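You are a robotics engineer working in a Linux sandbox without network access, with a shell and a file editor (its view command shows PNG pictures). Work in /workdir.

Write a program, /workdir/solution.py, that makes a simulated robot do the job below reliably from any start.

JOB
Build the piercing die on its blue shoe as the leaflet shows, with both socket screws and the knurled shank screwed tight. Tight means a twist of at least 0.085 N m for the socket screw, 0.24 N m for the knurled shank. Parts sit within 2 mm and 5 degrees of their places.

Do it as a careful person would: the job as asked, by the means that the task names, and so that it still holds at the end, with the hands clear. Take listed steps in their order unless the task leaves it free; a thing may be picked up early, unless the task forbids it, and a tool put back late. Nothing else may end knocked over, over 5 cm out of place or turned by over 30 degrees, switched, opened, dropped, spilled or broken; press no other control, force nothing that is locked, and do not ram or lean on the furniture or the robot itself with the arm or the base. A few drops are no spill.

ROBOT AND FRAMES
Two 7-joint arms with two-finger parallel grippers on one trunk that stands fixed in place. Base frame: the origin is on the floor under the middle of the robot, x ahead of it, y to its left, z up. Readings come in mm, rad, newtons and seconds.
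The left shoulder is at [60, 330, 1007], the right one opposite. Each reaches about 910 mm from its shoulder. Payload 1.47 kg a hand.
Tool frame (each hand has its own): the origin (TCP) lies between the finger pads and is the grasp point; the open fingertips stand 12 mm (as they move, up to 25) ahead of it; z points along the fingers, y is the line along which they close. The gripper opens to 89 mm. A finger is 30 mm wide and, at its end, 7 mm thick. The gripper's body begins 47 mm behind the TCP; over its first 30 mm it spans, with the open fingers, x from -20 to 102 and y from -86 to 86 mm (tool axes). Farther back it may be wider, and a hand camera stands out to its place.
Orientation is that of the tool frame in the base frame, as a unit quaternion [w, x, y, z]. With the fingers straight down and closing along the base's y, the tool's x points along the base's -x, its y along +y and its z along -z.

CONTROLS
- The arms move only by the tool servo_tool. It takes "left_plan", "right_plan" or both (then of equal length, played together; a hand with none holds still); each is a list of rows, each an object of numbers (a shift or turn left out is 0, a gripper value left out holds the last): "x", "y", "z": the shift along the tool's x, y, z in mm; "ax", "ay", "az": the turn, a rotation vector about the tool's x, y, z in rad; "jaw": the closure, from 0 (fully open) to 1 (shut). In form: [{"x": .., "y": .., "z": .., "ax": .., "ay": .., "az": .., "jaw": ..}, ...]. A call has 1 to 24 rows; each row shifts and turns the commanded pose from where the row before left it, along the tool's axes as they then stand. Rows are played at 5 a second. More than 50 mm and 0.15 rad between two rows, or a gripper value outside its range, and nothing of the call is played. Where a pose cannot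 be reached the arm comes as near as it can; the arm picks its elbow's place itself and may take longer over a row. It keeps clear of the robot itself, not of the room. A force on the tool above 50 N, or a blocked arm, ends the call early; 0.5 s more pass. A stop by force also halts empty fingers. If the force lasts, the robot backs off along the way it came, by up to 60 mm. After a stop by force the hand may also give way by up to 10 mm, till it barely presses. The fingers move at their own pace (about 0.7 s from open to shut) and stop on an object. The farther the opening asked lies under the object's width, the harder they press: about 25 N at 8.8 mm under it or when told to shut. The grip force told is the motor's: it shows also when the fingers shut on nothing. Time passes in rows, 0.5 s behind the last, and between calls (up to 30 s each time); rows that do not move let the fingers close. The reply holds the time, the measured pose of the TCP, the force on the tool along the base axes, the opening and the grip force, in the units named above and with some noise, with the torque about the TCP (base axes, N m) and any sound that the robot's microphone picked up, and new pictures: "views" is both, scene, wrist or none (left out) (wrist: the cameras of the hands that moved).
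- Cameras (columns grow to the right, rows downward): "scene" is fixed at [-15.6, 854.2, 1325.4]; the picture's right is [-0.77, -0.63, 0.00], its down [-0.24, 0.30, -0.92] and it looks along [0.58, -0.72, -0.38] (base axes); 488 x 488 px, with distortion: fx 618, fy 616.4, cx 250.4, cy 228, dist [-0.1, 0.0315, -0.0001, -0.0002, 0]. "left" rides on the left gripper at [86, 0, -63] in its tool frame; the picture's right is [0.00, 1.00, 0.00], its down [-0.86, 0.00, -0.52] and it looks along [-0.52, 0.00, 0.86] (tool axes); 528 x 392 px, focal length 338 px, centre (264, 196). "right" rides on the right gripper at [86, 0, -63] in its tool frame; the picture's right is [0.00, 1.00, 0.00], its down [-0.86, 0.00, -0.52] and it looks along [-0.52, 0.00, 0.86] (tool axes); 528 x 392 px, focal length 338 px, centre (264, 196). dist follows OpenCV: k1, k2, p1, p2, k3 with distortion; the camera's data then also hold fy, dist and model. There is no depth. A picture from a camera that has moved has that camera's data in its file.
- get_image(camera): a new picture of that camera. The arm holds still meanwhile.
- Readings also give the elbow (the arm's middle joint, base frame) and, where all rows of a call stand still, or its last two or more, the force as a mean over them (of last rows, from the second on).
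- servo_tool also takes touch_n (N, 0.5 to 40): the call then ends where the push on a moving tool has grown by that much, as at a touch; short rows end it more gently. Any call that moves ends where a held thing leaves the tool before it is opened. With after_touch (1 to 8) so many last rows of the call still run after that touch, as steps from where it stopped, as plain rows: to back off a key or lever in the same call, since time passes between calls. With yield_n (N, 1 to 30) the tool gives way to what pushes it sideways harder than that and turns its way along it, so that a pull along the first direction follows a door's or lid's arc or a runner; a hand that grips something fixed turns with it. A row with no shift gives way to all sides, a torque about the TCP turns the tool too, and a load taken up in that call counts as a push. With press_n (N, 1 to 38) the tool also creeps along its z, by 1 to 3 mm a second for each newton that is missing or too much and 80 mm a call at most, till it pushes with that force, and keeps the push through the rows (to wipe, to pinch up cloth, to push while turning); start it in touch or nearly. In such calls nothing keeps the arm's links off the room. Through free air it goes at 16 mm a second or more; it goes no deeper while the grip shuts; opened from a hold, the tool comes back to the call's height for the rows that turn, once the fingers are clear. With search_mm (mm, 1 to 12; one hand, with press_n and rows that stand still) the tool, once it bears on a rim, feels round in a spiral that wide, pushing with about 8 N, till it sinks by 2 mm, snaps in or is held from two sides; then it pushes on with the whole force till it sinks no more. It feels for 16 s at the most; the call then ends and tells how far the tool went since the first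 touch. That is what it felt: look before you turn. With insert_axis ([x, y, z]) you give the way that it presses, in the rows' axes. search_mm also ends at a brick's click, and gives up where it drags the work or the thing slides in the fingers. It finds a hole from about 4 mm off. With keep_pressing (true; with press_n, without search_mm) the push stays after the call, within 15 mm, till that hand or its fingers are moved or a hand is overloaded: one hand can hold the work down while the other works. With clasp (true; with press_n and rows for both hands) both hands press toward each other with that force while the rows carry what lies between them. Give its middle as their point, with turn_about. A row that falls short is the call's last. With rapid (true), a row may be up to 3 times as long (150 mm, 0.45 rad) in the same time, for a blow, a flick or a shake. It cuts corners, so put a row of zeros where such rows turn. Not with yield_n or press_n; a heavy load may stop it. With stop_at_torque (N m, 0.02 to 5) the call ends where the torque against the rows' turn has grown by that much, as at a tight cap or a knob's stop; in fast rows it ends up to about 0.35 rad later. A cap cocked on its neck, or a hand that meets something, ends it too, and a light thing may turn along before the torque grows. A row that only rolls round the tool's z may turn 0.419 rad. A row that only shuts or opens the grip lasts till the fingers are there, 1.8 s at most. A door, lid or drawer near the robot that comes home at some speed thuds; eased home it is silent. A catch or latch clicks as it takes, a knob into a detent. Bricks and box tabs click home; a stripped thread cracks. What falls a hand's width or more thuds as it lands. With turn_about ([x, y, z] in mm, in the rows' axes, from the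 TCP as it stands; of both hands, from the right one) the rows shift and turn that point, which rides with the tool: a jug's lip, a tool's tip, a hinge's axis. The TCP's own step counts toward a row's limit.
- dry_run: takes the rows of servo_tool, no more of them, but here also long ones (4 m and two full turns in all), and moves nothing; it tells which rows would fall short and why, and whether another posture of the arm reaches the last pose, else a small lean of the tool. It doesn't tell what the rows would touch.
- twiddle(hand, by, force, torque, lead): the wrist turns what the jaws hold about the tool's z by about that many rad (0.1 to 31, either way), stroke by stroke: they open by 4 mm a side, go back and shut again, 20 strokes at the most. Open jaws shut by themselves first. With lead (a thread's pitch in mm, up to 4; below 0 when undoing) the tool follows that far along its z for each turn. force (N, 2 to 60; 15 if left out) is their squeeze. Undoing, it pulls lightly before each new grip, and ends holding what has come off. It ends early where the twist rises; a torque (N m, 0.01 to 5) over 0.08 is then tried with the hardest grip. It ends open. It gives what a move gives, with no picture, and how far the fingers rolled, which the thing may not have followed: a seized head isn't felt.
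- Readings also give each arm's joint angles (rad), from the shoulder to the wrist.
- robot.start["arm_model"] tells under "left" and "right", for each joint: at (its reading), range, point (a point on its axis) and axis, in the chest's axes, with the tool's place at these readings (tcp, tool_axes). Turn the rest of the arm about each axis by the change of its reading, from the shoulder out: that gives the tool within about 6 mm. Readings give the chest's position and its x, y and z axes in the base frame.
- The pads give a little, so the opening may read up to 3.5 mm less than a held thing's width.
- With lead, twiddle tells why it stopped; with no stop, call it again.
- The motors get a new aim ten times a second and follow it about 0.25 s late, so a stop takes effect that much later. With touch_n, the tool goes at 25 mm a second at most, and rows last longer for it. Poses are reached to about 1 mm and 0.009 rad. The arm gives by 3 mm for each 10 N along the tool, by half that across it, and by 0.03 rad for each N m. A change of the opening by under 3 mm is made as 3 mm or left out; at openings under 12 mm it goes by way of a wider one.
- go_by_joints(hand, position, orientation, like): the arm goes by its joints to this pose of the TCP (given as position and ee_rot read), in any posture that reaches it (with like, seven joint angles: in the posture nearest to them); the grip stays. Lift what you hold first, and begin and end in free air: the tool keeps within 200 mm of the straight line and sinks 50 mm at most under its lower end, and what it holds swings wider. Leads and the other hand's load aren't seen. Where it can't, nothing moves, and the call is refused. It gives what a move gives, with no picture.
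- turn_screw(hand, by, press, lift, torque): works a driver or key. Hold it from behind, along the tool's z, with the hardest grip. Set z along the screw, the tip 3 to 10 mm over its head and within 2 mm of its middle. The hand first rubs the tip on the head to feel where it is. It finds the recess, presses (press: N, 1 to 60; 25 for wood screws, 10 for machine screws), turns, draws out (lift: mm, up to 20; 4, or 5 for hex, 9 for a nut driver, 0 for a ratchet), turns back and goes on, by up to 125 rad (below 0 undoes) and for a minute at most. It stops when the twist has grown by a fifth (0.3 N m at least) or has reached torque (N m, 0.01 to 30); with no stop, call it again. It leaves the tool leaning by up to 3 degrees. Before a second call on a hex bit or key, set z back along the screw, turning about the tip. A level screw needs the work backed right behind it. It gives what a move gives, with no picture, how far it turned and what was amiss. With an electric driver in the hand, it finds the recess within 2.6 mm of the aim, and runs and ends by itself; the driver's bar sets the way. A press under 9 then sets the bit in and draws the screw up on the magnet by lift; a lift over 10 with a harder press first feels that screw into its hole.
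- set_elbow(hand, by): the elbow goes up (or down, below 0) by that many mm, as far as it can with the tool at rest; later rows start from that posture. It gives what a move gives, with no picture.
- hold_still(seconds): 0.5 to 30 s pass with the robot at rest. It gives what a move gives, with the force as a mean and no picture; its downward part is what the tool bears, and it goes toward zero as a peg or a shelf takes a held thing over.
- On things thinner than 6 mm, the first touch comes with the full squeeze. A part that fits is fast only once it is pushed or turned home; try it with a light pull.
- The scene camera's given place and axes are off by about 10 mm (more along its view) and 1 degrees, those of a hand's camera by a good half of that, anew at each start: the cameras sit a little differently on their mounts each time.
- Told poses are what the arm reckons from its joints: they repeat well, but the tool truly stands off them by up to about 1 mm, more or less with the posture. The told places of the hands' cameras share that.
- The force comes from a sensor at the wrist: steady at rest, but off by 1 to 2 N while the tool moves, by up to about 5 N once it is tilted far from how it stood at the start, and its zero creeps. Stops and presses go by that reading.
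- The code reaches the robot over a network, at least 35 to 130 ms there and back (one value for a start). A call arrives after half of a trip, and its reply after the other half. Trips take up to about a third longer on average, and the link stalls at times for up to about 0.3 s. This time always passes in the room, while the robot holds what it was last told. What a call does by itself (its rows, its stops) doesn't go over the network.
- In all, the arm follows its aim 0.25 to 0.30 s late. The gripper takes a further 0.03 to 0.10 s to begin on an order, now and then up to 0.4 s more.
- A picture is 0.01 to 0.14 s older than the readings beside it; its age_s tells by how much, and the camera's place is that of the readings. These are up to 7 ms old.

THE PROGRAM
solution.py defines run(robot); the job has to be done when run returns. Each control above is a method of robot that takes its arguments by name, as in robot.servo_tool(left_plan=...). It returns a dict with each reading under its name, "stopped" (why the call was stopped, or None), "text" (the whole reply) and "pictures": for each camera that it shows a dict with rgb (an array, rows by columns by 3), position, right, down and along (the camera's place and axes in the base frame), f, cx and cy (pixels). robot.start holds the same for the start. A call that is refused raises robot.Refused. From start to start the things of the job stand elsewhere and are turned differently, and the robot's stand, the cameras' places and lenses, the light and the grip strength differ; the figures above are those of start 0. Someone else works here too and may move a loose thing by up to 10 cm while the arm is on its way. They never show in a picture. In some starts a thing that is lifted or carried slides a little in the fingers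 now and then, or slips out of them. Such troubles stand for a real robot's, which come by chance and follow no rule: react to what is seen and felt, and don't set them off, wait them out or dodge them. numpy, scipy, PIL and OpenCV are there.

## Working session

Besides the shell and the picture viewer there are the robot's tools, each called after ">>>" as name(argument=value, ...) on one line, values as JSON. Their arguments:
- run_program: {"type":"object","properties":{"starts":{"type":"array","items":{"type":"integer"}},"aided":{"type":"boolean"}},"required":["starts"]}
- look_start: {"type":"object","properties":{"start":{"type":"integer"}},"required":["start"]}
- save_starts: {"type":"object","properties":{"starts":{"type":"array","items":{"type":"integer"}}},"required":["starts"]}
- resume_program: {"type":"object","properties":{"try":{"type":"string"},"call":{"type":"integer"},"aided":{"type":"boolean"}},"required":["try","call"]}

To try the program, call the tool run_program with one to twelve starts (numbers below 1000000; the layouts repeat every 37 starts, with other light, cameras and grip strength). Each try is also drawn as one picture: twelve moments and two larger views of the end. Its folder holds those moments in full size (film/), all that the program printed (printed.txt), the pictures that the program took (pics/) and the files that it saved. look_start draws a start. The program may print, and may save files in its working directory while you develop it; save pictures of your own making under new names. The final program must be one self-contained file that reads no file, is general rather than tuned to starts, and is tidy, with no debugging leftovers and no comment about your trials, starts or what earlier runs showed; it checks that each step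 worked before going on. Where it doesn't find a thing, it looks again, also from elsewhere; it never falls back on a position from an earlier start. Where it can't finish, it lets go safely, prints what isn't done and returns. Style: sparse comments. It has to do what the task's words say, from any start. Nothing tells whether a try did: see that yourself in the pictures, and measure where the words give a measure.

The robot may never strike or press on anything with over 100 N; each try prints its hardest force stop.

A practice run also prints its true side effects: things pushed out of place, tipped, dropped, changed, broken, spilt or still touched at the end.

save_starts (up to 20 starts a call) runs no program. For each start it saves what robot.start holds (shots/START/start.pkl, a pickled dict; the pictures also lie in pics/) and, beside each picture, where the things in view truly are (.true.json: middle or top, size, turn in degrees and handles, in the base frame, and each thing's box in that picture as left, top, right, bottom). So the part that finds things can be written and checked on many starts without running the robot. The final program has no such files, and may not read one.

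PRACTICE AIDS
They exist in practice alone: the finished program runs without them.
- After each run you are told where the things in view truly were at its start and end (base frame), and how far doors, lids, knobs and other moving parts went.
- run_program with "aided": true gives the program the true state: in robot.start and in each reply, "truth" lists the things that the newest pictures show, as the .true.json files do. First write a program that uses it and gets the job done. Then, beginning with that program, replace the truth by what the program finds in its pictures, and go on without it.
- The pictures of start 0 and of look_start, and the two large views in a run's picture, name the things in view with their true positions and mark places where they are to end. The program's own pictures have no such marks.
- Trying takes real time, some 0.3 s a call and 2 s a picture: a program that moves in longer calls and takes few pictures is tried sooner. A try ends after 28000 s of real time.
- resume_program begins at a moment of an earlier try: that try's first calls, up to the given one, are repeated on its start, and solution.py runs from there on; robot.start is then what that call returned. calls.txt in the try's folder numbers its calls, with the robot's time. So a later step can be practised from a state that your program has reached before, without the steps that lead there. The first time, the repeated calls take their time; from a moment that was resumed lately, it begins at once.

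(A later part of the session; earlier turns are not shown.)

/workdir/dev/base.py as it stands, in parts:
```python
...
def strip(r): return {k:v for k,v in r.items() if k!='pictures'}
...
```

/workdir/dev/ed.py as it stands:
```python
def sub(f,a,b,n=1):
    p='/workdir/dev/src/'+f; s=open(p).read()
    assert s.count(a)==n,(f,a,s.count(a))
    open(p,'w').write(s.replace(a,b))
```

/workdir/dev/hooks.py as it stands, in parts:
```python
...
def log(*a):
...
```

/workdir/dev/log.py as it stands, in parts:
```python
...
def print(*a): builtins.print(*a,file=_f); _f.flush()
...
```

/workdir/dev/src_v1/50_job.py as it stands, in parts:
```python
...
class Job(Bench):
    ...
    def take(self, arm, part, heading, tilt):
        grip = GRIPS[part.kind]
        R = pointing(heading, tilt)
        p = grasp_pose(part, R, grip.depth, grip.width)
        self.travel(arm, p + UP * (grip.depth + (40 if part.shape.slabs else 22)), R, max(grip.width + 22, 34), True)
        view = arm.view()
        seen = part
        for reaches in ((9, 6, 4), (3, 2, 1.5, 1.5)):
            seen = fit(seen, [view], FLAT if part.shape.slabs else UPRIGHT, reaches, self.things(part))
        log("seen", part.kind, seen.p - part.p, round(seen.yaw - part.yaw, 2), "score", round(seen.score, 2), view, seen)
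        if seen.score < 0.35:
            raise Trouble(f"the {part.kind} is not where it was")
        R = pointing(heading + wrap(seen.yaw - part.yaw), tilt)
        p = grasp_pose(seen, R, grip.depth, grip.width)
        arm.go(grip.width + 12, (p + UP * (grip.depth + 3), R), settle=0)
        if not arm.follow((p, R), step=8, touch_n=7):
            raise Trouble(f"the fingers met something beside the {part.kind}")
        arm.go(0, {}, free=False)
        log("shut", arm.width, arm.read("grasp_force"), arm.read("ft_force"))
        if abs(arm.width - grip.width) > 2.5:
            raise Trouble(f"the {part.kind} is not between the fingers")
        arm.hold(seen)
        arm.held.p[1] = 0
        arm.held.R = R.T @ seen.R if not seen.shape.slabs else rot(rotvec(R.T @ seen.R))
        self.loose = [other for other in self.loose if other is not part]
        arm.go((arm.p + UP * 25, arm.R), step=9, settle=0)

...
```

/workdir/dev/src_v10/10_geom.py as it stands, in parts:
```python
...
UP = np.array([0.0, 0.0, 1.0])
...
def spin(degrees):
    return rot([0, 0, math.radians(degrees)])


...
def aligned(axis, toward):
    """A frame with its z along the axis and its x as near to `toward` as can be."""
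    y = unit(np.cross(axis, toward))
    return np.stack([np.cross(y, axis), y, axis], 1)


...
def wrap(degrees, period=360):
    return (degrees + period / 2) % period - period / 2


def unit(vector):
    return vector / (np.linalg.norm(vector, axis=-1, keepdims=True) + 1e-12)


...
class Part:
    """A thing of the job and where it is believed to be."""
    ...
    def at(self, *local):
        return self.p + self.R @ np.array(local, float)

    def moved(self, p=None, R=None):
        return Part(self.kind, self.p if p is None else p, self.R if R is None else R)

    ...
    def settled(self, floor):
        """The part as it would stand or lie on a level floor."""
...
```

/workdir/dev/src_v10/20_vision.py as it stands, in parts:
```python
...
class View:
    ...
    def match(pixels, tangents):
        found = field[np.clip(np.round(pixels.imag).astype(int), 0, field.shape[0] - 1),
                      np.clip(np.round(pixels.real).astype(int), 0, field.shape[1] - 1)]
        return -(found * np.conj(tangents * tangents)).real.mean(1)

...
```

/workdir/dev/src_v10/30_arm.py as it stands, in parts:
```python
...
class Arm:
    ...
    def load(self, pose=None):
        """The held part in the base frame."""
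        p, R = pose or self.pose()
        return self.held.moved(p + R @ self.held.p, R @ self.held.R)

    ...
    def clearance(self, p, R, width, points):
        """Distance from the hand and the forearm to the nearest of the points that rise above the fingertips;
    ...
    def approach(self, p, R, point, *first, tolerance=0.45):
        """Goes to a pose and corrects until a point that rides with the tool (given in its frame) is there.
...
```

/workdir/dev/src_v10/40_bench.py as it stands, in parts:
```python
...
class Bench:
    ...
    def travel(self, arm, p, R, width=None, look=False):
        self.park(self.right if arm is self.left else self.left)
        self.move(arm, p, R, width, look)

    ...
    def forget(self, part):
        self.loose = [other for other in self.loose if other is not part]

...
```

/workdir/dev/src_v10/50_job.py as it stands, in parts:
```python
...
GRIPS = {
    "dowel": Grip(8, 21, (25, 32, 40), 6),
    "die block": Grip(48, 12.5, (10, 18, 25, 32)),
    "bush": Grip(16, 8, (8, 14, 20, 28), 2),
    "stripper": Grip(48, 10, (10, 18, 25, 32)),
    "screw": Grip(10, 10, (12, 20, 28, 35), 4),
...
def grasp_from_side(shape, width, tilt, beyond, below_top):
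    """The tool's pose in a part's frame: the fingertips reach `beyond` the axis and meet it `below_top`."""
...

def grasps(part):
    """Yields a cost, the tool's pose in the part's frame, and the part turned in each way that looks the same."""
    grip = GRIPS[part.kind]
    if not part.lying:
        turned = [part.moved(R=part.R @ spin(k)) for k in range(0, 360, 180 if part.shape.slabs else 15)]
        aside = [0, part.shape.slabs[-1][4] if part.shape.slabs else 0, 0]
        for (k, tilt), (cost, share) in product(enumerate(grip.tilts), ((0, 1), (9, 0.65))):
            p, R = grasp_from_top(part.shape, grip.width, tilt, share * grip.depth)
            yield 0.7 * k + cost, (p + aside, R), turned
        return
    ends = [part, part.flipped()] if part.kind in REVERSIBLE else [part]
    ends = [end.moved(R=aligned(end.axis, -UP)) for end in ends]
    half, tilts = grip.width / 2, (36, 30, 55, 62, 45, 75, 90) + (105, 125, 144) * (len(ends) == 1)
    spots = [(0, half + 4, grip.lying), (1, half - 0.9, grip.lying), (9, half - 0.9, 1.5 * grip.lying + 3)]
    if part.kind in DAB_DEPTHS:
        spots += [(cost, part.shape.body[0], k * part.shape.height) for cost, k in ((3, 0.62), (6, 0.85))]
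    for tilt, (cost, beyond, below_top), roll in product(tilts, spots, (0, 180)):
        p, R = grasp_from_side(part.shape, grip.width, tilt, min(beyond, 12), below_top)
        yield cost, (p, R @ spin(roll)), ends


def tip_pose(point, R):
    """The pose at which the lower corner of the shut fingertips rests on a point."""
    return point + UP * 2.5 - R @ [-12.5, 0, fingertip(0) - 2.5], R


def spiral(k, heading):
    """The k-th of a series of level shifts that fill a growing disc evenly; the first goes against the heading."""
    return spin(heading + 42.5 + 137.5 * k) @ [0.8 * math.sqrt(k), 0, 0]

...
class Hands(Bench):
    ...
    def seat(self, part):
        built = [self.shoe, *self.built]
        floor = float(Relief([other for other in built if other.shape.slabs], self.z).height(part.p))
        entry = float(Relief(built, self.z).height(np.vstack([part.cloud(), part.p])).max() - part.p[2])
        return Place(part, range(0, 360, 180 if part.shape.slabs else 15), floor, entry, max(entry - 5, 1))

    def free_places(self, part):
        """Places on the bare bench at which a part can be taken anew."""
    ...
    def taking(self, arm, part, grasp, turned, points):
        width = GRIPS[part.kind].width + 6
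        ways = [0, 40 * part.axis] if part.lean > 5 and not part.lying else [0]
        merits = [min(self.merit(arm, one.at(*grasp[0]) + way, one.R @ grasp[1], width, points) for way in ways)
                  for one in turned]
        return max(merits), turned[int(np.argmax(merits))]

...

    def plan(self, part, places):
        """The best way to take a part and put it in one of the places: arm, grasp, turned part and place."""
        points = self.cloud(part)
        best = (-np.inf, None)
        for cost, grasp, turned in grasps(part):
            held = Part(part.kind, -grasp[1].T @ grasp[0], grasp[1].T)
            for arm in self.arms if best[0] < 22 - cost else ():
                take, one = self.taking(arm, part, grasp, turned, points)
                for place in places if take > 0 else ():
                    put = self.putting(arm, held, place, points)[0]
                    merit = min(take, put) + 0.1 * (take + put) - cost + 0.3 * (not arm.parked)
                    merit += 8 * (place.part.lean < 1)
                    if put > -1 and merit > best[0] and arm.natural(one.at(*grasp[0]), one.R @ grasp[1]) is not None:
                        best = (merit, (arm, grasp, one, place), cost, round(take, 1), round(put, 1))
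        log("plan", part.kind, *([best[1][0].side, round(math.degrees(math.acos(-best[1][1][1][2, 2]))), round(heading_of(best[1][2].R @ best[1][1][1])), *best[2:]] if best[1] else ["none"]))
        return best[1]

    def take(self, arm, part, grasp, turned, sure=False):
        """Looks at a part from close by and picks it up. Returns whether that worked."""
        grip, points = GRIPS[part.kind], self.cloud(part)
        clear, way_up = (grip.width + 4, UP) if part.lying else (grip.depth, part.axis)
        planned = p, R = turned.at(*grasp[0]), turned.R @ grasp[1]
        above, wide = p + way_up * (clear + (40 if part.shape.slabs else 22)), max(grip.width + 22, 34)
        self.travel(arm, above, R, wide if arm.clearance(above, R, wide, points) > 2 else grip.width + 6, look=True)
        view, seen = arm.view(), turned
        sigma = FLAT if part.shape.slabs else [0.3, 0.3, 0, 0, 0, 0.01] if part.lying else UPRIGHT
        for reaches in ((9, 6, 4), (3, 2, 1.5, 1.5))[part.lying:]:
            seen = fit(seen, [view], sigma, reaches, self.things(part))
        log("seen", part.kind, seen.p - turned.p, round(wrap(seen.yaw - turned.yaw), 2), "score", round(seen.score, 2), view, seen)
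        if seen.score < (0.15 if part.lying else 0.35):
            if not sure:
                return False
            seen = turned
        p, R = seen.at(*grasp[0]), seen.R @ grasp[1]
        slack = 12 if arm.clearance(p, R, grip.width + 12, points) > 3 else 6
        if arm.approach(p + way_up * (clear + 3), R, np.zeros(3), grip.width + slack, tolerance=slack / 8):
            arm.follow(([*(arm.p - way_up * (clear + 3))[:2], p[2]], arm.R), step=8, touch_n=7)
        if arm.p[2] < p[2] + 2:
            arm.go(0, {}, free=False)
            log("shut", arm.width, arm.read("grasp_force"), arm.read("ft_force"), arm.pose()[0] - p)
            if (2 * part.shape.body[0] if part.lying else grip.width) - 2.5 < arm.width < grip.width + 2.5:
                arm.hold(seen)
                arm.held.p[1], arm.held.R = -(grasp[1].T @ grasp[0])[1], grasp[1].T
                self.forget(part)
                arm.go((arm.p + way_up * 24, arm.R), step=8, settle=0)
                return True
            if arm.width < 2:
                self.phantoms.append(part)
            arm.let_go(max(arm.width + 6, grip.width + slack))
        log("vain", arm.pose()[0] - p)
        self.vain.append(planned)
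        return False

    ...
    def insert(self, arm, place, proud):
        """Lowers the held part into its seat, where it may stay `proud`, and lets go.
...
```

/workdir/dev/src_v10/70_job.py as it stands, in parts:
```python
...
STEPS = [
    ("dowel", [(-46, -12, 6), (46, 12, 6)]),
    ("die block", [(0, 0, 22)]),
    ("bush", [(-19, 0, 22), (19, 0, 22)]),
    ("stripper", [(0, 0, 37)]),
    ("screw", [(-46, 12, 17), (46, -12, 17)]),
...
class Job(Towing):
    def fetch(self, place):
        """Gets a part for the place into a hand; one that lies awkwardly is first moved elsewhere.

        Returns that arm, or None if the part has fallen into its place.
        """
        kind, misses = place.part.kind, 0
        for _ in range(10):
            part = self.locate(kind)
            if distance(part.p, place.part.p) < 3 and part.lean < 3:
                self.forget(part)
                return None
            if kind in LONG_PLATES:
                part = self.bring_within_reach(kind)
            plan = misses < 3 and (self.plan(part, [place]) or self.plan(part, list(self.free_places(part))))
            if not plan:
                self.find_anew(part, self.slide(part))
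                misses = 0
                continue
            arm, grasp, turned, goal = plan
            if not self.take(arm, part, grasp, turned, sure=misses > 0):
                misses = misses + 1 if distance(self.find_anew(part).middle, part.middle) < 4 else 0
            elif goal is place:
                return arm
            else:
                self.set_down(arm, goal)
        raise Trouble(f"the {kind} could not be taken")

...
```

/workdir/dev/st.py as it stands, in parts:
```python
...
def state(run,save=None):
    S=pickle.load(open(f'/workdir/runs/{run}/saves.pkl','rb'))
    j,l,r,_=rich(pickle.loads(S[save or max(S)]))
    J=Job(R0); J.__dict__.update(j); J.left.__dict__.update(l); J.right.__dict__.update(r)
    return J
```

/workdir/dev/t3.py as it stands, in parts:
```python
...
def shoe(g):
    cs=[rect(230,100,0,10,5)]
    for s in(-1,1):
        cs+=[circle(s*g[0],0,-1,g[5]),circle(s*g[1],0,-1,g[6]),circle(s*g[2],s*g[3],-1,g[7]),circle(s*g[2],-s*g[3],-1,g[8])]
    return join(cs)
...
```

```bash
cd /workdir; sed -n 1,400p dev/src/20_vision.py
```

```text
# ---------------------------------------------------------------- vision

# Parts are looked for in this strip of x: the floor lies before it, the leaflet with its drawings behind it.
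FRONT, BACK = 470, 915
MOUNT_P = np.array([86.2, 0.0, -63.3])
MOUNT_R = rot(rotvec(np.array([[0, 1, 0], [-0.8558, 0, -0.5173], [-0.5173, 0, 0.8558]]).T))


class View:
    """A hand camera's picture. `mount` is the camera's offset and turn on its mount, shared with the arm."""

    def __init__(self, picture, tcp, width, mount):
        self.rgb = np.asarray(picture["rgb"], np.uint8)
        self.focal = picture["f"]
        self.centre = np.array([picture["cx"], picture["cy"]]) - 0.5
        axes = np.stack([picture["right"], picture["down"], picture["along"]], 1)
        self.tool_R = rot(rotvec(axes)) @ MOUNT_R.T
        self.tcp, self.width, self.mount = np.array(tcp, float), width, mount
        self.image = cv2.GaussianBlur(16 * np.sqrt(self.rgb.astype(np.float32) + 6), (0, 0), 0.6)

    def camera(self):
        return (self.tcp + self.tool_R @ (MOUNT_P + self.mount[:3]),
                self.tool_R @ MOUNT_R @ rot(self.mount[3:]))

    def project(self, points):
        eye, axes = self.camera()
        d = (points - eye) @ axes
        return d[..., :2] / np.maximum(d[..., 2:], 1.0) * self.focal + self.centre

    def ground(self, pixels, z):
        eye, axes = self.camera()
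        pixels = np.asarray(pixels, float)
        d = np.concatenate([(pixels - self.centre) / self.focal, np.ones(pixels.shape[:-1] + (1,))], -1) @ axes.T
        return eye + d * ((z - eye[2]) / np.minimum(d[..., 2:], -0.05))

    def paint(self, mask, points):
        hull = cv2.convexHull(np.round(np.clip(self.project(points), -3000, 3000)).astype(np.int32))
        cv2.fillConvexPoly(mask, hull, 1)

    def blocked(self, grow=3, parts=()):
        """Pixels on the fingers, on the given parts or at the picture's border."""
        mask = np.zeros(self.rgb.shape[:2], np.uint8)
        centres, halves = hand_boxes(self.width)
        for centre, half in zip(centres[:6], halves[:6]):
            self.paint(mask, (centre + CORNERS * half) @ self.tool_R.T + self.tcp)
        for part in parts:
            self.paint(mask, part.cloud())
        mask[[0, -1]] = mask[:, [0, -1]] = 1
        return cv2.dilate(mask, np.ones((2 * grow + 1, 2 * grow + 1), np.uint8)) > 0

    def lookup(self, array, points):
        pixels = np.round(self.project(points)).astype(int)
        return array[np.clip(pixels[..., 1], 0, array.shape[0] - 1), np.clip(pixels[..., 0], 0, array.shape[1] - 1)]

    def sees(self, points, part=None, others=(), grow=3):
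        """Which points are hidden neither by the fingers, nor by their own part, nor by the others."""
        seen = ~self.lookup(self.blocked(grow), points)
        eye = self.camera()[0]
        rays = points[:, None] + unit(eye - points)[:, None] * np.arange(1.5, 110, 2.0)[:, None]
        low, high = rays.min((0, 1)), rays.max((0, 1))
        if part is not None:
            seen &= ~part.contains(rays, -1.3).any(1)
        for other in others:
            cloud = other.cloud()
            if (cloud.max(0) > low).all() and (cloud.min(0) < high).all():
                seen &= ~other.contains(rays, -0.3 if other.shape.slabs else 1.0).any(1)
        return seen

    def edge_offsets(self, pixels, normals, reach):
        """Offset along each normal to the strongest edge within reach, and that edge's strength."""
        t = np.arange(-reach - 1, reach + 1.01, 0.5)
        grid = pixels[:, None] + normals[:, None] * t[:, None]
        along = (normals[:, ::-1] * [1, -1])[:, None]
        profile = sum(cv2.remap(self.image, (grid + k * along).astype(np.float32), None, cv2.INTER_LINEAR,
                                borderMode=cv2.BORDER_REPLICATE) for k in (-0.7, 0, 0.7)) / 3
        slope = np.linalg.norm(profile[:, 2:] - profile[:, :-2], axis=2)
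        t = t[2:-2]
        peak = (slope[:, 1:-1] >= slope[:, :-2]) & (slope[:, 1:-1] >= slope[:, 2:])
        k = np.argmax(slope[:, 1:-1] * peak * np.exp(-0.5 * (t / reach) ** 2), 1)
        i = np.arange(len(pixels))
        a, b, c = slope[i, k], slope[i, k + 1], slope[i, k + 2]
        return t[k] + np.clip(0.25 * (a - c) / np.minimum(a - 2 * b + c, -1e-6), -0.5, 0.5), b * peak[i, k]


def align(edges_at, views, sigma, reaches):
    """Finds the parameters at which the edges, one array for each view, lie on the pictures' edges.

    Returns them with the share of the edge points that found a match.
    """
    sigma = np.array(sigma, float)
    free = np.flatnonzero(sigma)
    x = np.zeros(len(sigma))

    def pixels_at(x):
        return np.vstack([view.project(edges[:, :3]) for view, edges in zip(views, edges_at(x))])

    for reach in reaches:
        normals, targets, weights = [], [], []
        for view, edges in zip(views, edges_at(x)):
            pixels = view.project(edges[:, :3])
            normal = unit(view.project(edges[:, :3] + 0.1 * edges[:, 3:]) - pixels)[:, ::-1] * [1, -1]
            offset, strength = view.edge_offsets(pixels, normal, reach)
            normals.append(normal)
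            targets.append(pixels + normal * offset[:, None])
            weights.append(np.clip((strength - 2.5) / 6, 0, 1))
        normals, targets, weights = np.vstack(normals), np.vstack(targets), np.concatenate(weights)

        def miss(x):
            return ((pixels_at(x) - targets) * normals).sum(1)

        r = miss(x)
        J = np.stack([(miss(x + np.eye(len(x))[i] * sigma * 1e-3) - r) / 1e-3 for i in free], 1)
        step = np.zeros(len(free))
        for scale in (0.7, 0.45, 0.3, 0.3):
            w = weights / (1 + ((r + J @ step) / (scale * reach)) ** 2) ** 2
            step = -np.linalg.solve(J.T @ (J * w[:, None]) + np.eye(len(free)), J.T @ (w * r) + x[free] / sigma[free])
        x[free] += step * sigma[free]
    return x, float(np.mean(weights * (abs(miss(x)) < 0.9)))


def visible_edges(part, view, others=(), grow=3):
    edges = part.shape.edges(part.R.T @ (view.camera()[0] - part.p))
    return edges[view.sees(edges[:, :3] @ part.R.T + part.p, part, others, grow)]


def placed(edges, p, R):
    return np.hstack([edges[:, :3] @ R.T + p, edges[:, 3:] @ R.T])


def fit(part, views, sigma, reaches=(4, 2.5, 1.5, 1.5), others=(), axes=np.eye(3), riders=(), pivot=None):
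    """A copy of the part, shifted along and turned about the axes (as far as sigma allows) to suit the views.

    Riders move with the part and add their edges; others only hide it.
    """
    group = [part, *riders]
    pivot = part.middle if pivot is None else pivot
    seen = []
    for view in views:
        edges = np.vstack([placed(visible_edges(one, view, [o for o in [*group, *others] if o is not one]),
                                  one.p - pivot, one.R) for one in group])
        if len(edges) >= 10:
            seen.append((view, edges))
    if not seen:
        return part.moved()

    def edges_at(x):
        return [placed(edges, pivot + axes @ x[:3], rot(axes @ x[3:])) for _, edges in seen]

    x, score = align(edges_at, [view for view, _ in seen], sigma, reaches)
    turn = rot(axes @ x[3:])
    result = part.moved(pivot + axes @ x[:3] + turn @ (part.p - pivot), turn @ part.R)
    result.score = score * min(1.0, sum(len(edges) for _, edges in seen) / 30)
    return result


def finger_edges(width):
    half = width / 2
    edges = []
    for s in (-1, 1):
        edges += [segment([15, s * (half + 7.7), -6.3], [15, s * (half + 7.7), 8.7], 1),
                  segment([15, s * (half + 3), 10.7], [15, s * (half + 6), 10.7], 0.5),
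                  segment([11, s * half, 11.15], [-10, s * half, 11.15], 1.4),
                  segment([-14.3, s * half, 7.15], [-14.3, s * half, -3.85], 1.1)]
    return np.vstack(edges)


def calibrate(shoe, views, mount):
    """Fits the camera's mount and the shoe's pose together, from several views with open fingers."""
    outline = rectangle(230, 100, 21.5, 10, 5)
    for rough, reaches in ((True, (25, 16, 10, 6, 4)), (False, (3, 2, 2)), (None, (6, 4, 3, 2, 2))):
        start = mount.copy()
        if rough:
            seen = [outline[view.sees(outline[:, :3] @ shoe.R.T + shoe.p, grow=22)] for view in views]
        else:
            seen = [visible_edges(shoe, view, grow=5) for view in views]
        seen = [(view, edges) for view, edges in zip(views, seen) if len(edges) > 10]
        fingers = [(view, placed(finger_edges(view.width), view.tcp, view.tool_R)) for view in views if rough is None]

        def edges_at(x):
            mount[:] = start + x[4:]
            p, R = shoe.p + x[:3], rot([0, 0, x[3]]) @ shoe.R
            return [placed(edges, p, R) for _, edges in seen] + [edges for _, edges in fingers]

        x, score = align(edges_at, [view for view, _ in seen + fingers],
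                         [20, 20, 20, 0.1, 6, 6, 6, 0.02, 0.02, 0.02], reaches)
        mount[:] = start + x[4:]
        shoe = shoe.moved(shoe.p + x[:3], rot([0, 0, x[3]]) @ shoe.R)
    shoe.score = score
    return shoe


def edge_map(views, z, low, size, cell):
    """Edge directions (doubled angles, as complex numbers) in the plane at height z."""
    x, y = np.meshgrid(low[0] + np.arange(size[0] * cell) + 0.5 - cell / 2,
                       low[1] + np.arange(size[1] * cell) + 0.5 - cell / 2, indexing="ij")
    points = np.stack([x, y, np.full(x.shape, z)], -1)
    total, count = np.zeros(x.shape + (2,), np.float32), np.zeros(x.shape, np.float32)
    for view in views:
        pixels = view.project(points).astype(np.float32)
        flat = cv2.GaussianBlur(cv2.remap(view.image, pixels, None, cv2.INTER_LINEAR), (0, 0), 0.6)
        gx, gy = np.gradient(flat, axis=(0, 1))
        tensor = np.stack([(gx * gx - gy * gy).sum(2), 2 * (gx * gy).sum(2)], -1)
        valid = cv2.remap((~view.blocked(6)).astype(np.uint8), pixels, None, cv2.INTER_NEAREST)
        total += tensor * (valid / (np.linalg.norm(tensor, axis=2) + 30))[..., None]
        count += valid
    field = cv2.resize(total / np.maximum(count, 1)[..., None], (size[1], size[0]), interpolation=cv2.INTER_AREA)
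    return field[..., 0] + 1j * field[..., 1]


def scan(kind, views, z, count=4):
    """The most likely poses of a part that stands upright with its underside at height z."""
    shape = SHAPES[kind]
    cell = 2 if shape.slabs else 1
    corners = np.vstack([view.ground([[0, 0], [528, 0], [0, 392], [528, 392]], z) for view in views])[:, :2]
    low = np.clip(corners.min(0), [FRONT, -750], [BACK, 750]) - shape.radius
    high = np.clip(corners.max(0), [FRONT, -750], [BACK, 750]) + shape.radius
    size = [cv2.getOptimalDFTSize(int(s / cell) + 1) for s in high - low]
    spectrum = np.fft.fft2(edge_map(views, z + shape.height, low, size, cell))
    best, best_yaw = np.full(size, -1.0), np.zeros(size)
    edges = shape.top_edges()
    for yaw in np.arange(-180, 0, 2.0 if shape.radius > 90 else 3.0) if shape.slabs else [0.0]:
        turned = placed(edges, 0, spin(yaw))
        template = np.zeros(size, complex)
        index = np.round(turned[:, :2] / cell).astype(int)
        np.add.at(template, (index[:, 0], index[:, 1]), -(turned[:, 3] + 1j * turned[:, 4]) ** 2 / len(edges))
        score = np.fft.ifft2(spectrum * np.conj(np.fft.fft2(template))).real
        best_yaw[score > best] = yaw
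        best = np.maximum(best, score)
    x = low[0] + cell * np.arange(size[0])
    best[(x < FRONT) | (x > BACK)] = -1
    found = []
    for _ in range(count):
        i, j = np.unravel_index(best.argmax(), size)
        part = Part(kind, [low[0] + i * cell, low[1] + j * cell, z], spin(best_yaw[i, j]))
        part.score = best[i, j]
        found.append(part)
        cv2.circle(best, (int(j), int(i)), int(min(shape.radius * 1.5, 40) / cell), -1, -1)
    return found


def strange_edges(view, known):
    """Edge directions in a picture (doubled angles, as complex numbers) that the known parts don't explain."""
    gy, gx = np.gradient(cv2.GaussianBlur(view.image, (0, 0), 0.7), axis=(0, 1))
    field = np.stack([(gx * gx - gy * gy).sum(2), 2 * (gx * gy).sum(2)], -1)
    field /= np.linalg.norm(field, axis=2, keepdims=True) + 12
    mask = view.blocked(4, [part for part in known if part.shape.tubes]).astype(np.uint8)
    for part in known:
        if part.shape.slabs:
            edges = placed(visible_edges(part, view, [o for o in known if o is not part]), part.p, part.R)
            ends = [view.project(edges[:, :3] + reach * edges[:, 3:]) for reach in (-2.5, 2.5)]
            cv2.polylines(mask, np.round(np.stack(ends, 1)).astype(np.int32), False, 1, 5)
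    return field * (1 - mask)[..., None]


def outline_match(shape, view, field, bottoms, axes):
    """How well the outlines of a round part, for many poses at once, lie on a picture's edges."""
    ends = np.stack([bottoms, bottoms + shape.height * axes])
    a, b = view.project(ends) @ np.array([1, 1j])
    rays = ends - view.camera()[0]
    scale_a, scale_b = (view.focal / np.maximum(rays @ view.camera()[1][:, 2], 20))[..., None]
    squash = abs((unit(rays[0] + rays[1]) * axes).sum(1))[:, None] + 1e-3
    a, b = a[:, None], b[:, None]
    along = (b - a + 1e-6) / abs(b - a + 1e-6)

    def match(pixels, tangents):
        found = field[np.clip(np.round(pixels.imag).astype(int), 0, field.shape[0] - 1),
                      np.clip(np.round(pixels.real).astype(int), 0, field.shape[1] - 1)]
        return -(found * np.conj(tangents * tangents)).real.mean(1)

    t = np.linspace(0.07, 0.93, 7)
    radii = np.array([next(r for r, _, z1 in shape.tubes if z1 >= k * shape.height) for k in t])
    out = 1j * along * radii * (scale_a + (scale_b - scale_a) * t)
    sides = [match(a + (b - a) * t + s * out, along) for s in (-1, 1)]
    angle = np.array([-0.9, 0.0, 0.9])
    rim = along * (squash * np.cos(angle) + 1j * np.sin(angle))
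    tangent = along * (1j * np.cos(angle) - squash * np.sin(angle))
    caps = sum(match(end + s * rim * tube[0] * scale, tangent / abs(tangent))
               for end, s, tube, scale in ((a, -1, shape.tubes[0], scale_a), (b, 1, shape.tubes[-1], scale_b))) / 2
    share = np.clip(abs(b - a)[:, 0] / (abs(b - a)[:, 0] + 3 * shape.radius * scale_a[:, 0]), 0, 0.72)
    return share * (0.3 * (sides[0] + sides[1]) + 0.4 * np.minimum(*sides)) + (1 - share) * caps


def hunt(kind, views, known, relief, low, high, count=8):
    """The most likely poses of a round part that stands, lies or leans anywhere between two corners."""
    shape, random = SHAPES[kind], np.random.default_rng(0)
    n = int(np.clip(np.prod(np.subtract(high, low)), 40000, 300000) * 1.5)
    rise = random.choice([0.0, 0.0, 0.0, 0.5, 0.5, 1.0], n)
    rise = np.where(rise == 0.5, random.uniform(0, 1, n), rise) * np.pi / 2
    turn = random.uniform(0, 2 * np.pi, n)
    axes = np.stack([np.cos(turn) * np.cos(rise), np.sin(turn) * np.cos(rise), np.sin(rise)], 1)
    feet = np.hstack([random.uniform(low, high, (n, 2)), np.zeros((n, 1))])
    middles = feet + axes * shape.height / 2
    feet[:, 2] = relief.height(np.where(rise[:, None] == 0, middles, feet)) + shape.tubes[-1][0] * np.cos(rise)
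    middles = feet + axes * shape.height / 2
    axes *= np.where(rise < 1.2, random.choice([-1, 1], n), 1)[:, None]
    edges = [strange_edges(view, known) for view in views]
    radii = [shape.tubes[i][0] for i in (0, (len(shape.tubes) - 1) // 2, -1)]
    for blur, keep, copies, spread in ((3.0, 2500, 12, 2.5), (2.2, 1200, 14, 1.6), (1.5, 600, 16, 1.0),
                                       (1.0, 400, 16, 0.6), (1.0, 400, 1, 0.0)):
        bottoms = middles - axes * shape.height / 2
        scores = np.sort([outline_match(shape, view, cv2.GaussianBlur(field, (0, 0), blur) @ np.array([1, 1j]),
                                        bottoms, axes) for view, field in zip(views, edges)], 0)[-3:].mean(0)
        scores[middles[:, 2] < relief.height(middles) - 12 * abs(axes[:, 2]) ** 4 + 1] = -1
        spine = middles + axes * shape.height * np.array([-0.5, 0, 0.5])[:, None, None]
        underside = spine[..., 2] - np.outer(radii, np.hypot(axes[:, 0], axes[:, 1]))
        sunk, afloat = relief.floor - underside.min(0), (underside - relief.height(spine)).min(0)
        scores -= 0.02 * np.maximum(np.maximum(sunk, afloat) - 4, 0)
        order = np.argsort(-scores)[:20 * keep]
        # Only the best few in each cell go on, so that no single spot crowds out the rest.
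        cell = np.round(middles[order, :2] / 12) @ [1000, 1]
        by_cell = np.argsort(cell, kind="stable")
        rank = np.arange(len(order)) - np.searchsorted(cell[by_cell], cell[by_cell])
        order = order[np.sort(by_cell[rank < 25])][:keep]
        middles, axes, scores = (np.repeat(array[order], copies, 0) for array in (middles, axes, scores))
        noise = spread * (np.arange(len(axes)) % copies > 0)[:, None]
        middles = middles + noise * (random.normal(size=axes.shape) + axes * random.normal(size=(len(axes), 1)) * 1.5)
        axes = unit(axes + noise * random.normal(size=axes.shape) * 2 / shape.height)
    found = []
    for middle, axis, score in zip(middles, axes, scores):
        if len(found) < count and all(distance(middle, f.middle) > 9 or axis @ f.axis < 0.8 for f in found):
            found.append(Part(kind, middle - axis * shape.height / 2, aligned(axis, [0.1, 0, -1])))
            found[-1].score = score
    return found


def colour(part, views, others=()):
    """Median colour (logarithms) of a part's upper side."""
    shape = part.shape
    if shape.slabs:
        length, width, _, top, _ = shape.slabs[0]
        local = rectangle(length - 10, width - 10, top, 0)[:, :3]
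    else:
        radius, heights = (shape.body[0], (0.25, 0.5, 0.75)) if part.lying else (shape.tubes[-1][0], (1,))
        local = np.vstack([circle(0, 0, shape.height * k, 0.8 * radius)[:, :3] for k in heights])
    points = local @ part.R.T + part.p
    samples = np.vstack([view.lookup(view.rgb, points)[view.sees(points, None, others)] for view in views])
    return np.log(np.median(samples, 0) + 4.0) if len(samples) > 4 else None


def bench_colour(views):
    return np.log(np.median(np.vstack([view.rgb[~view.blocked(5)][::7] for view in views]), 0) + 4.0)


# Tints relative to the bench's mat: red minus green, blue minus green, their tolerance, and the range of brightness.
TINTS = {
    "shoe": (0.0, 0.36, 0.27, -0.8, 0.8),
    "rack": (0.43, -0.26, 0.27, -0.6, 0.9),
    "rest": (0.43, -0.26, 0.27, -0.6, 0.9),
    "stripper": (0.34, -0.5, 0.27, -0.6, 1.1),
    "die block": (0.21, 0.15, 0.27, -0.35, 1.3),
    "punch plate": (0.21, 0.15, 0.27, -0.2, 1.3),
    "backing plate": (0.18, 0.22, 0.27, -1.8, -0.15),
    "bush": (0.14, 0.16, 0.27, -2.2, -0.1),
    "spring": (-0.53, -0.32, 0.37, -1.6, 0.6),
    "punch": (0.46, -0.95, 0.6, -1.6, 1.2),
}


def tint_suits(part, views, mat):
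    if part.kind not in TINTS:
        return True
    found = colour(part, views)
    if found is None:
        return False
    red, green, blue = found - mat
    want_red, want_blue, tolerance, dark, bright = TINTS[part.kind]
    return math.hypot(red - green - want_red, blue - green - want_blue) < tolerance and dark < green < bright


# An empty seat may have its part's edges, but not its colour: the least score, weights for red, green and blue,
# and the most that they add up to on the part.
SEAT_TESTS = {"bush": (0.45, (-1, 0, 1), 0.19), "screw": (0.33, (1, 1, -1), 0.22), "punch": (0.45, (-1, 0, 1), -0.8),
              "backing plate": (0.5, (0, 1, 0), -0.2), "spring": (0.38, None, None)}


def is_seated(seat, views, mat, others, margin=0.0):
    """Whether the views show a part in its seat or in a hole of its rack; it may stand proud."""
    part = max((fit(seat.moved(seat.p + UP * proud), views, [1, 1, 1, 0, 0, 0], (4.5, 3, 2, 1.5), others)
                for proud in (0, 4.5, 7.5)), key=lambda part: part.score)
    least, weights, most = SEAT_TESTS.get(seat.kind, (0.5 if seat.shape.slabs else 0.33, None, None))
    found = colour(part, views, others)
    log("  socket", seat.kind, part.p - seat.p, round(part.score, 2), None if found is None else found - mat)
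    return (part.score > least + margin and distance(part.p[:2], seat.p[:2]) < 3
            and (weights is None or found is not None and (found - mat) @ weights < most))
```

```bash
cd /workdir/runs; python3 - <<'E'
import re,glob,numpy as np
num=lambda s:[float(x) for x in re.findall(r'-?\d+\.?\d*',s)]
for f in sorted(glob.glob('029_*/log.txt')):
    last=None; sl=None
    for l in open(f):
        t=l[11:]
        if t.startswith('found') :
            m=re.match(r'found (\D+) \[(.*?)\] \[(.*?)\]',t); p,a=np.array(num(m[2])),np.array(num(m[3]))
            if sl:
                s=sl['s']; d=p-last[0]
                print(f[4:12],sl['k'],'z%.0f'%last[0][2],'ang%4.0f'%np.degrees(np.arccos(np.clip(s@last[1]/np.linalg.norm(s),-1,1))),'len%4.0f'%np.linalg.norm(s),sl['o'],'level' if sl.get('l') else 'press','got%5.0f side%4.0f'%(d@s/np.linalg.norm(s),np.cross(s/np.linalg.norm(s),d)[2]),sl.get('e'))
            last=(p,a); sl=None
        elif t.startswith('slide') and 'no room' not in t:
            m=re.match(r'slide (\w+) \w+ \[(.*?)\] (.*)',t); sl=dict(k=m[1],s=np.array(num(m[2])),o=m[3].strip())
        elif t.startswith('level'): sl['l']=1
        elif t.startswith('slid '): n=num(t); sl['e']=(n[2],n[-1])
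E
grep -h TROUBLE 02[6-8]_*/log.txt | cut -c12- | sort | uniq -c
```

```text
start200 punch z745 ang 149 len  90 6.5 41 50 press got    0 side  -0 (32.12, 6.7)
start200 punch z745 ang  60 len  20 6.5 39 51 press got   20 side   1 (-0.67, 7.8)
start200 punch z745 ang 150 len 120 6.5 38 54 press got  116 side  -1 (-4.19, 10.0)
start200 punch z767 ang 120 len 160 6.5 12 50 level got  133 side  12 (-1.04, 5.9)
start201 dowel z743 ang 150 len  60 5.2 -90 53 press got    6 side  -3 (-6.21, 6.8)
start202 dowel z784 ang  89 len 160 0 45 8 press got   24 side  -2 (-66.75, 0.0)
start202 dowel z767 ang 172 len 160 5.2 85 23 level got   15 side  -2 (-4.9, 6.0)
start202 punch z746 ang 177 len 120 0 30 38 press got   90 side -48 (-9.29, 0.0)
start202 punch z746 ang  60 len  20 6.5 48 51 press got   22 side   1 (0.46, 0.0)
start202 punch z746 ang 120 len  20 6.5 48 35 press got    2 side  -0 (-6.87, 6.8)
start202 punch z746 ang 120 len  90 6.5 58 54 press got    2 side   1 (-9.66, 6.8)
start203 screw z744 ang 149 len  60 3.25 -60 23 press got    2 side   9 (-5.13, 5.6)
start203 screw z744 ang 149 len  60 3.25 -53 23 press got   -2 side   7 (-5.13, 5.2)
start203 screw z744 ang 150 len  90 3.25 -59 23 press got    3 side   1 (-5.13, 5.2)
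start203 screw z744 ang  90 len  20 3.25 -54 14 press got    3 side   0 (-0.72, 3.8)
start203 screw z744 ang 176 len  40 3.25 -49 23 press got   11 side   9 (-4.73, 3.5)
start203 screw z744 ang 120 len  60 3.25 -58 23 press got    0 side   1 (-5.43, 5.6)
start203 screw z744 ang 120 len  20 3.25 -59 23 press got   27 side   8 (-1.89, 2.8)
start203 screw z744 ang 150 len 160 3.25 -74 23 press got    0 side   1 (-2.13, 3.5)
start203 screw z744 ang 150 len 160 3.25 -71 23 press got    3 side   2 (-5.69, 3.8)
start203 screw z744 ang  90 len  40 3.25 -72 23 press got   21 side   4 (-4.83, 4.5)
start203 screw z744 ang 120 len  60 3.25 -51 23 press got   -9 side   7 (-5.79, 5.6)
start203 screw z744 ang 150 len 160 3.25 -66 23 press got   11 side   6 (-5.13, 5.6)
start203 screw z744 ang 150 len 160 3.25 -80 23 press got    5 side  -2 (-5.03, 5.2)
start203 screw z744 ang 174 len  40 3.25 -72 23 press got    2 side  16 (-4.19, 3.8)
start203 screw z744 ang 120 len  40 3.25 -90 23 press got    6 side  -2 (-5.69, 5.2)
start203 screw z744 ang  90 len  40 3.25 -83 23 press got   14 side   1 (-5.39, 3.5)
start203 screw z744 ang 120 len  20 3.25 -74 23 press got    9 side  -2 (-4.73, 3.8)
start203 screw z744 ang 120 len  60 3.25 -58 23 press got    2 side  -0 (-2.69, 3.5)
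start203 screw z744 ang 176 len  20 3.25 -54 28 press got    1 side  14 (-2.87, 3.5)
start203 punch z767 ang 120 len  90 6.5 117 23 level got    6 side  -1 (-3.01, 5.9)
start203 punch z768 ang 171 len  40 6.5 103 14 level got   -1 side  -1 (-4.23, 5.9)
start204 dowel z784 ang  91 len 160 0 105 8 press got  116 side  -0 (-20.56, 0.0)
start204 dowel z764 ang 120 len 160 5.2 50 14 level got   59 side  10 (-2.64, 4.8)
start204 screw z743 ang 173 len 120 3.25 -96 23 level got  120 side   7 (21.35, 4.3)
start204 punch z766 ang 172 len 160 6.5 91 50 level got   17 side   1 (-0.28, 6.0)
start204 punch z767 ang 172 len 160 6.5 88 28 level got    7 side  -0 (-2.69, 6.7)
start205 dowel z785 ang  91 len 160 0 105 8 press got   26 side  -5 (-67.08, 0.0)
start205 punch z781 ang  71 len  90 6.5 91 50 press got   -0 side   4 (-7.5, 5.9)
start205 punch z768 ang  90 len  90 6.5 -43 23 level got    7 side  -0 (-1.96, 5.5)
start206 screw z764 ang 180 len 120 3.25 -112 14 level got  125 side   0 (0.63, 4.3)
start206 screw z770 ang 168 len 160 0 45 18 level got    1 side   1 (-4.08, 0.0)
start206 screw z765 ang   0 len 120 0 -45 38 level got   48 side  -5 (-1.15, 0.0)
start206 screw z744 ang 150 len  90 3.25 65 30 press got   84 side   2 (-4.15, 4.3)
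start206 screw z743 ang 180 len  20 0 60 38 press got    1 side  -5 (-4.0, 0.0)
start206 screw z744 ang  30 len  20 3.25 72 50 press got    7 side  -4 (0.7, 4.1)
start206 screw z744 ang 178 len  20 0 45 38 press got    0 side   0 (-4.26, 0.0)
start206 screw z744 ang   6 len  20 3.25 60 38 press got    5 side  -3 (1.36, 0.0)
start206 screw z744 ang  60 len  20 3.25 61 51 press got    9 side   5 (1.13, 4.1)
start206 screw z744 ang 175 len  20 0 45 38 press got    3 side  12 (-5.66, 0.0)
start206 screw z744 ang 150 len  20 3.25 42 40 press got    5 side  -1 (-2.84, 3.5)
start206 screw z744 ang  90 len  20 3.25 34 28 press got    9 side  -0 (-5.25, 3.5)
start206 screw z744 ang 174 len  20 3.25 22 28 press got    0 side   0 (-3.35, 4.1)
start206 screw z744 ang  90 len  20 3.25 18 28 press got    8 side  -2 (-4.95, 3.5)
start206 screw z744 ang 175 len  40 3.25 33 38 press got   34 side  -1 (-4.94, 4.3)
start206 punch z767 ang   7 len 120 0 60 18 level got   52 side   5 (3.02, 0.0)
start206 punch z767 ang 180 len 120 0 45 38 level got   60 side  -1 (-1.68, 0.0)
start207 rest z746 ang  90 len  87 0 -45 50 press got   89 side  -1 (1.73, 0.0)
start208 punch z745 ang   0 len  20 0 30 50 press got   21 side  -0 (-0.68, 0.0)
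start208 punch z745 ang 150 len  20 6.5 25 51 press got   14 side   2 (0.18, 6.4)
start208 punch z745 ang 150 len  20 6.5 24 50 press got   11 side   4 (0.77, 0.0)
start208 punch z744 ang 150 len 160 6.5 22 39 press got  157 side  -0 (-0.33, 7.7)
start208 punch z745 ang  90 len  20 6.5 58 23 press got   -1 side   2 (-5.7, 5.3)
start208 punch z745 ang 175 len  20 0 30 50 press got   20 side  -4 (0.22, 0.0)
start208 punch z745 ang 120 len 120 6.5 59 35 press got   -4 side   5 (-9.16, 7.3)
start209 screw z765 ang 151 len 120 3.25 61 53 level got    4 side   1 (-0.22, 4.0)
start209 screw z765 ang 149 len 160 3.25 95 50 level got    6 side  -3 (-2.01, 4.0)
start210 dowel z743 ang  30 len 160 5.2 88 14 press got   14 side  -4 (-7.28, 5.1)
start210 screw z756 ang  90 len 120 3.25 -74 11 level got    6 side   6 (-1.64, 2.7)
start210 punch z745 ang 176 len 120 6.5 -5 54 press got  114 side  -0 (-1.43, 8.1)
start210 punch z745 ang 178 len  90 6.5 15 51 press got   87 side  -9 (0.89, 0.0)
start211 dowel z783 ang  89 len 160 0 30 8 press got   23 side  -0 (-66.23, 0.0)
      1 TROUBLE the backing plate slipped out of the fingers 
      1 TROUBLE the bush slipped out of the fingers 
      2 TROUBLE the fingers met something beside the screw 
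      4 TROUBLE the left arm cannot get there 
      1 TROUBLE the pillar is held badly 
      1 TROUBLE the punch could not be taken 
      4 TROUBLE the punch does not go in 
      1 TROUBLE the punch plate slipped out of the fingers 
      3 TROUBLE the punch slipped out of the fingers 
      3 TROUBLE the punch was not found 
      1 TROUBLE the right arm cannot get there 
      1 TROUBLE the right arm was stopped on its way 
      1 TROUBLE the shank slipped out of the fingers 
      1 TROUBLE the stripper slipped out of the fingers 
     10 TROUBLE there is no room to take the bush 
```

```bash
cd /workdir/dev; python3 - <<'E'
from ed import sub
f='50_job.py'
sub(f,'''def grasps(part):
    """Yields a cost, the tool's pose in the part's frame, and the part turned in each way that looks the same."""
''','''def grasps(part, askew=False):
    """Yields a cost, the tool's pose in the part's frame, and the part turned in each way that looks the same.

    Fingers that meet a lying part askew turn it as they shut; it is then given as it will lie.
    """
''')
sub(f,'''        spots += [(cost, part.shape.body[0], k * part.shape.height) for cost, k in ((3, 0.62), (6, 0.85))]
    for tilt, (cost, beyond, below_top), roll in product(tilts, spots, (0, 180)):
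        p, R = grasp_from_side(part.shape, grip.width, tilt, min(beyond, 12), below_top)
        yield cost, (p, R @ spin(roll)), ends
''','''        spots += [(cost, part.shape.body[0], k * part.shape.height) for cost, k in ((3, 0.62), (6, 0.85))]
    if askew:
        spots = [(0, part.shape.body[0] - 0.4, 0.55 * part.shape.height)]
    for tilt, (cost, beyond, below_top), roll in product(tilts, spots, (0, 180)):
        p, R = grasp_from_side(part.shape, grip.width, tilt, min(beyond, 12), below_top)
        for angle in (-45, -30, -15, 15, 30, 45) if askew else (0,):
            turn = spin(angle)
            yield (cost + abs(angle) / 8, (p, R @ spin(roll)),
                   [end.moved(end.middle + turn @ (end.p - end.middle), turn @ end.R) for end in ends])


def least_opening(part, turned):
    return GRIPS[part.kind].width + 6 + 22 * np.linalg.norm(np.cross(part.axis, turned.axis))
''')
sub(f,'''        width = GRIPS[part.kind].width + 6
        ways = [0, 40 * part.axis]''','''        width = least_opening(part, turned[0])
        ways = [0, 40 * part.axis]''')
sub(f,'''    def plan(self, part, places):''','''    def plan(self, part, places, askew=False):''')
sub(f,'''        for cost, grasp, turned in grasps(part):
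            held =''','''        for cost, grasp, turned in grasps(part, askew):
            held =''')
sub(f,'''        above, wide = p + way_up * (clear + (40 if part.shape.slabs else 22)), max(grip.width + 22, 34)
        self.travel(arm, above, R, wide if arm.clearance(above, R, wide, points) > 2 else grip.width + 6, look=True)
        view, seen = arm.view(), turned
''','''        above, least = p + way_up * (clear + (40 if part.shape.slabs else 22)), least_opening(part, turned)
        wide = max(least + 16, 34)
        self.travel(arm, above, R, wide if arm.clearance(above, R, wide, points) > 2 else least, look=True)
        view, seen = arm.view(), part
''')
sub(f,'''seen.p - turned.p, round(wrap(seen.yaw - turned.yaw), 2)''','''seen.p - part.p, round(wrap(seen.yaw - part.yaw), 2)''')
sub(f,'''            seen = turned
        p, R = seen.at(*grasp[0]), seen.R @ grasp[1]
        slack = 12 if arm.clearance(p, R, grip.width + 12, points) > 3 else 6
        if arm.approach(p + way_up * (clear + 3), R, np.zeros(3), grip.width + slack, tolerance=slack / 8):
''','''            seen = part
        seen = part.moved(seen.at(*(turned.p - part.p) @ part.R), seen.R @ part.R.T @ turned.R)
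        p, R = seen.at(*grasp[0]), seen.R @ grasp[1]
        slack = 6 * (arm.clearance(p, R, least + 6, points) > 3)
        if arm.approach(p + way_up * (clear + 3), R, np.zeros(3), least + slack, tolerance=0.75 + slack / 8):
''')
sub(f,'''max(arm.width + 6, grip.width + slack))''','''max(arm.width + 6, least + slack))''')
f='70_job.py'
sub(f,'''            plan = misses < 3 and (self.plan(part, [place]) or self.plan(part, list(self.free_places(part))))
''','''            plan = misses < 3 and (self.plan(part, [place]) or self.plan(part, list(self.free_places(part)))
                                   or part.lying and self.plan(part, list(self.free_places(part)), askew=True))
''')
E
cat > t32.py <<'E'
"""the stuck cases of run 029"""
from st import *
import time
import core
core.log=lambda *a: print('   ',*[x for x in a if not isinstance(x,(Part,View))])
CASES=[('029_start202',13,'punch',[695.5,-187.1,745.9],[0.66,0.75]),('029_start202',13,'punch',[714.5,-191.5,745.9],[0.42,0.9]),('029_start202',13,'punch',[710.6,-187.7,745.9],[0.99,0.13]),
('029_start208',13,'punch',[723.9,-197.8,745.9],[0.5,0.86]),('029_start208',13,'punch',[720,-195,745.9],[0.91,0.42]),
('029_start203',5,'screw',[801.2,-324.2,744],[-0.53,0.84]),('029_start203',5,'screw',[860,-324,744],[-0.34,0.94]),('029_start205',4,'screw',[696.1,-264,766],[-0.75,0.65]),
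('029_start206',4,'screw',[802,32.9,744],[0.4,0.91]),('029_start206',4,'screw',[807,-49.5,744],[0.3,0.95]),('029_start206',4,'screw',[818.6,-52,744],[0.95,0.31]),('029_start206',4,'screw',[686.6,-334.6,766],[0.38,0.93]),('029_start206',4,'screw',[696.9,-311.4,766],[0.02,1])]
seq=[(k,l) for k,ss in STEPS for l in ss]
def case(i):
    run,n,kind,m,a=CASES[i]
    for save in pickle.load(open(f'/workdir/runs/{run}/saves.pkl','rb')):
        J=state(run,save)
        if len(J.built)==(11 if kind=='punch' else n): break
    old=next(p for p in J.loose if p.kind==kind); J.forget(old)
    axis=unit(np.array([*a,0.])); part=Part(kind,np.array(m)-axis*19,aligned(axis,-UP)).settled(J.z+22*(m[2]>755))
    J.loose.insert(0,part); J.aim=Part(kind,J.shoe.at(*next(l for k,l in seq if k==kind)),J.shoe.R); J.vain=[]; J.slides=[]
    return J,part
if __name__=='__main__':
  for i in range(len(CASES)):
    J,part=case(i); t=time.time(); print(CASES[i])
    J.plan(part,[J.seat(J.aim)]) or J.plan(part,list(J.free_places(part))) or J.plan(part,list(J.free_places(part)),True)
E
cat core.py | head -20; python3 t32.py
```

```text
import glob,pickle,sys,os
_d=os.path.dirname(os.path.abspath(__file__))
for _f in sorted(glob.glob(_d+'/src/*.py')): exec(compile(open(_f).read(),_f,'exec'))
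from mont import mont
np.set_printoptions(precision=2,suppress=True,linewidth=170)
def draw(view,parts,scale=3,box=None,gamma=0.7,others=()):
    im=cv2.resize((255*(view.rgb/255)**gamma).astype('u1'),None,fx=scale,fy=scale,interpolation=cv2.INTER_CUBIC)
    for part in parts:
        e=visible_edges(part,view,[o for o in others if o is not part])
        for q in view.project(e[:,:3]@part.R.T+part.p):
            cv2.circle(im,tuple(np.round(((q+0.5)*scale-0.5)*4).astype(int)),4,(255,0,0),-1,cv2.LINE_AA,2)
    if box is not None:
        c=np.clip(view.project(box[0]),[box[1],box[2]],[528-box[1],392-box[2]]).astype(int)
        im=im[(c[1]-box[2])*scale:(c[1]+box[2])*scale,(c[0]-box[1])*scale:(c[0]+box[1])*scale]
    return im
def log(*a): pass
def recs(run):
    out=[]
    for r in pickle.load(open(f'/workdir/runs/{run}/rec.pkl','rb')):
        v=View.__new__(View); v.__dict__.update({k:r[k] for k in('rgb','focal','centre','tool_R','tcp','width','mount')})
('029_start202', 13, 'punch', [695.5, -187.1, 745.9], [0.66, 0.75])
    plan punch none
    plan punch none
    plan punch right 90 94 5.625 0.9 10.3
('029_start202', 13, 'punch', [714.5, -191.5, 745.9], [0.42, 0.9])
    plan punch none
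    plan punch none
    plan punch none
('029_start202', 13, 'punch', [710.6, -187.7, 745.9], [0.99, 0.13])
    plan punch none
    plan punch none
    plan punch none
('029_start208', 13, 'punch', [723.9, -197.8, 745.9], [0.5, 0.86])
    plan punch none
    plan punch none
    plan punch none
('029_start208', 13, 'punch', [720, -195, 745.9], [0.91, 0.42])
    plan punch none
    plan punch none
    plan punch none
('029_start203', 5, 'screw', [801.2, -324.2, 744], [-0.53, 0.84])
    plan screw none
    plan screw none
    plan screw none
('029_start203', 5, 'screw', [860, -324, 744], [-0.34, 0.94])
    plan screw none
    plan screw none
    plan screw none
('029_start205', 4, 'screw', [696.1, -264, 766], [-0.75, 0.65])
    plan screw none
    plan screw none
    plan screw none
('029_start206', 4, 'screw', [802, 32.9, 744], [0.4, 0.91])
    plan screw none
    plan screw none
    plan screw none
('029_start206', 4, 'screw', [807, -49.5, 744], [0.3, 0.95])
    plan screw none
    plan screw none
    plan screw none
('029_start206', 4, 'screw', [818.6, -52, 744], [0.95, 0.31])
    plan screw none
    plan screw none
    plan screw none
('029_start206', 4, 'screw', [686.6, -334.6, 766], [0.38, 0.93])
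    plan screw none
    plan screw right 75 -112 6.0 2.4 11.0
('029_start206', 4, 'screw', [696.9, -311.4, 766], [0.02, 1])
    plan screw none
    plan screw none
    plan screw right 105 44 5.625 2.1 10.1
```

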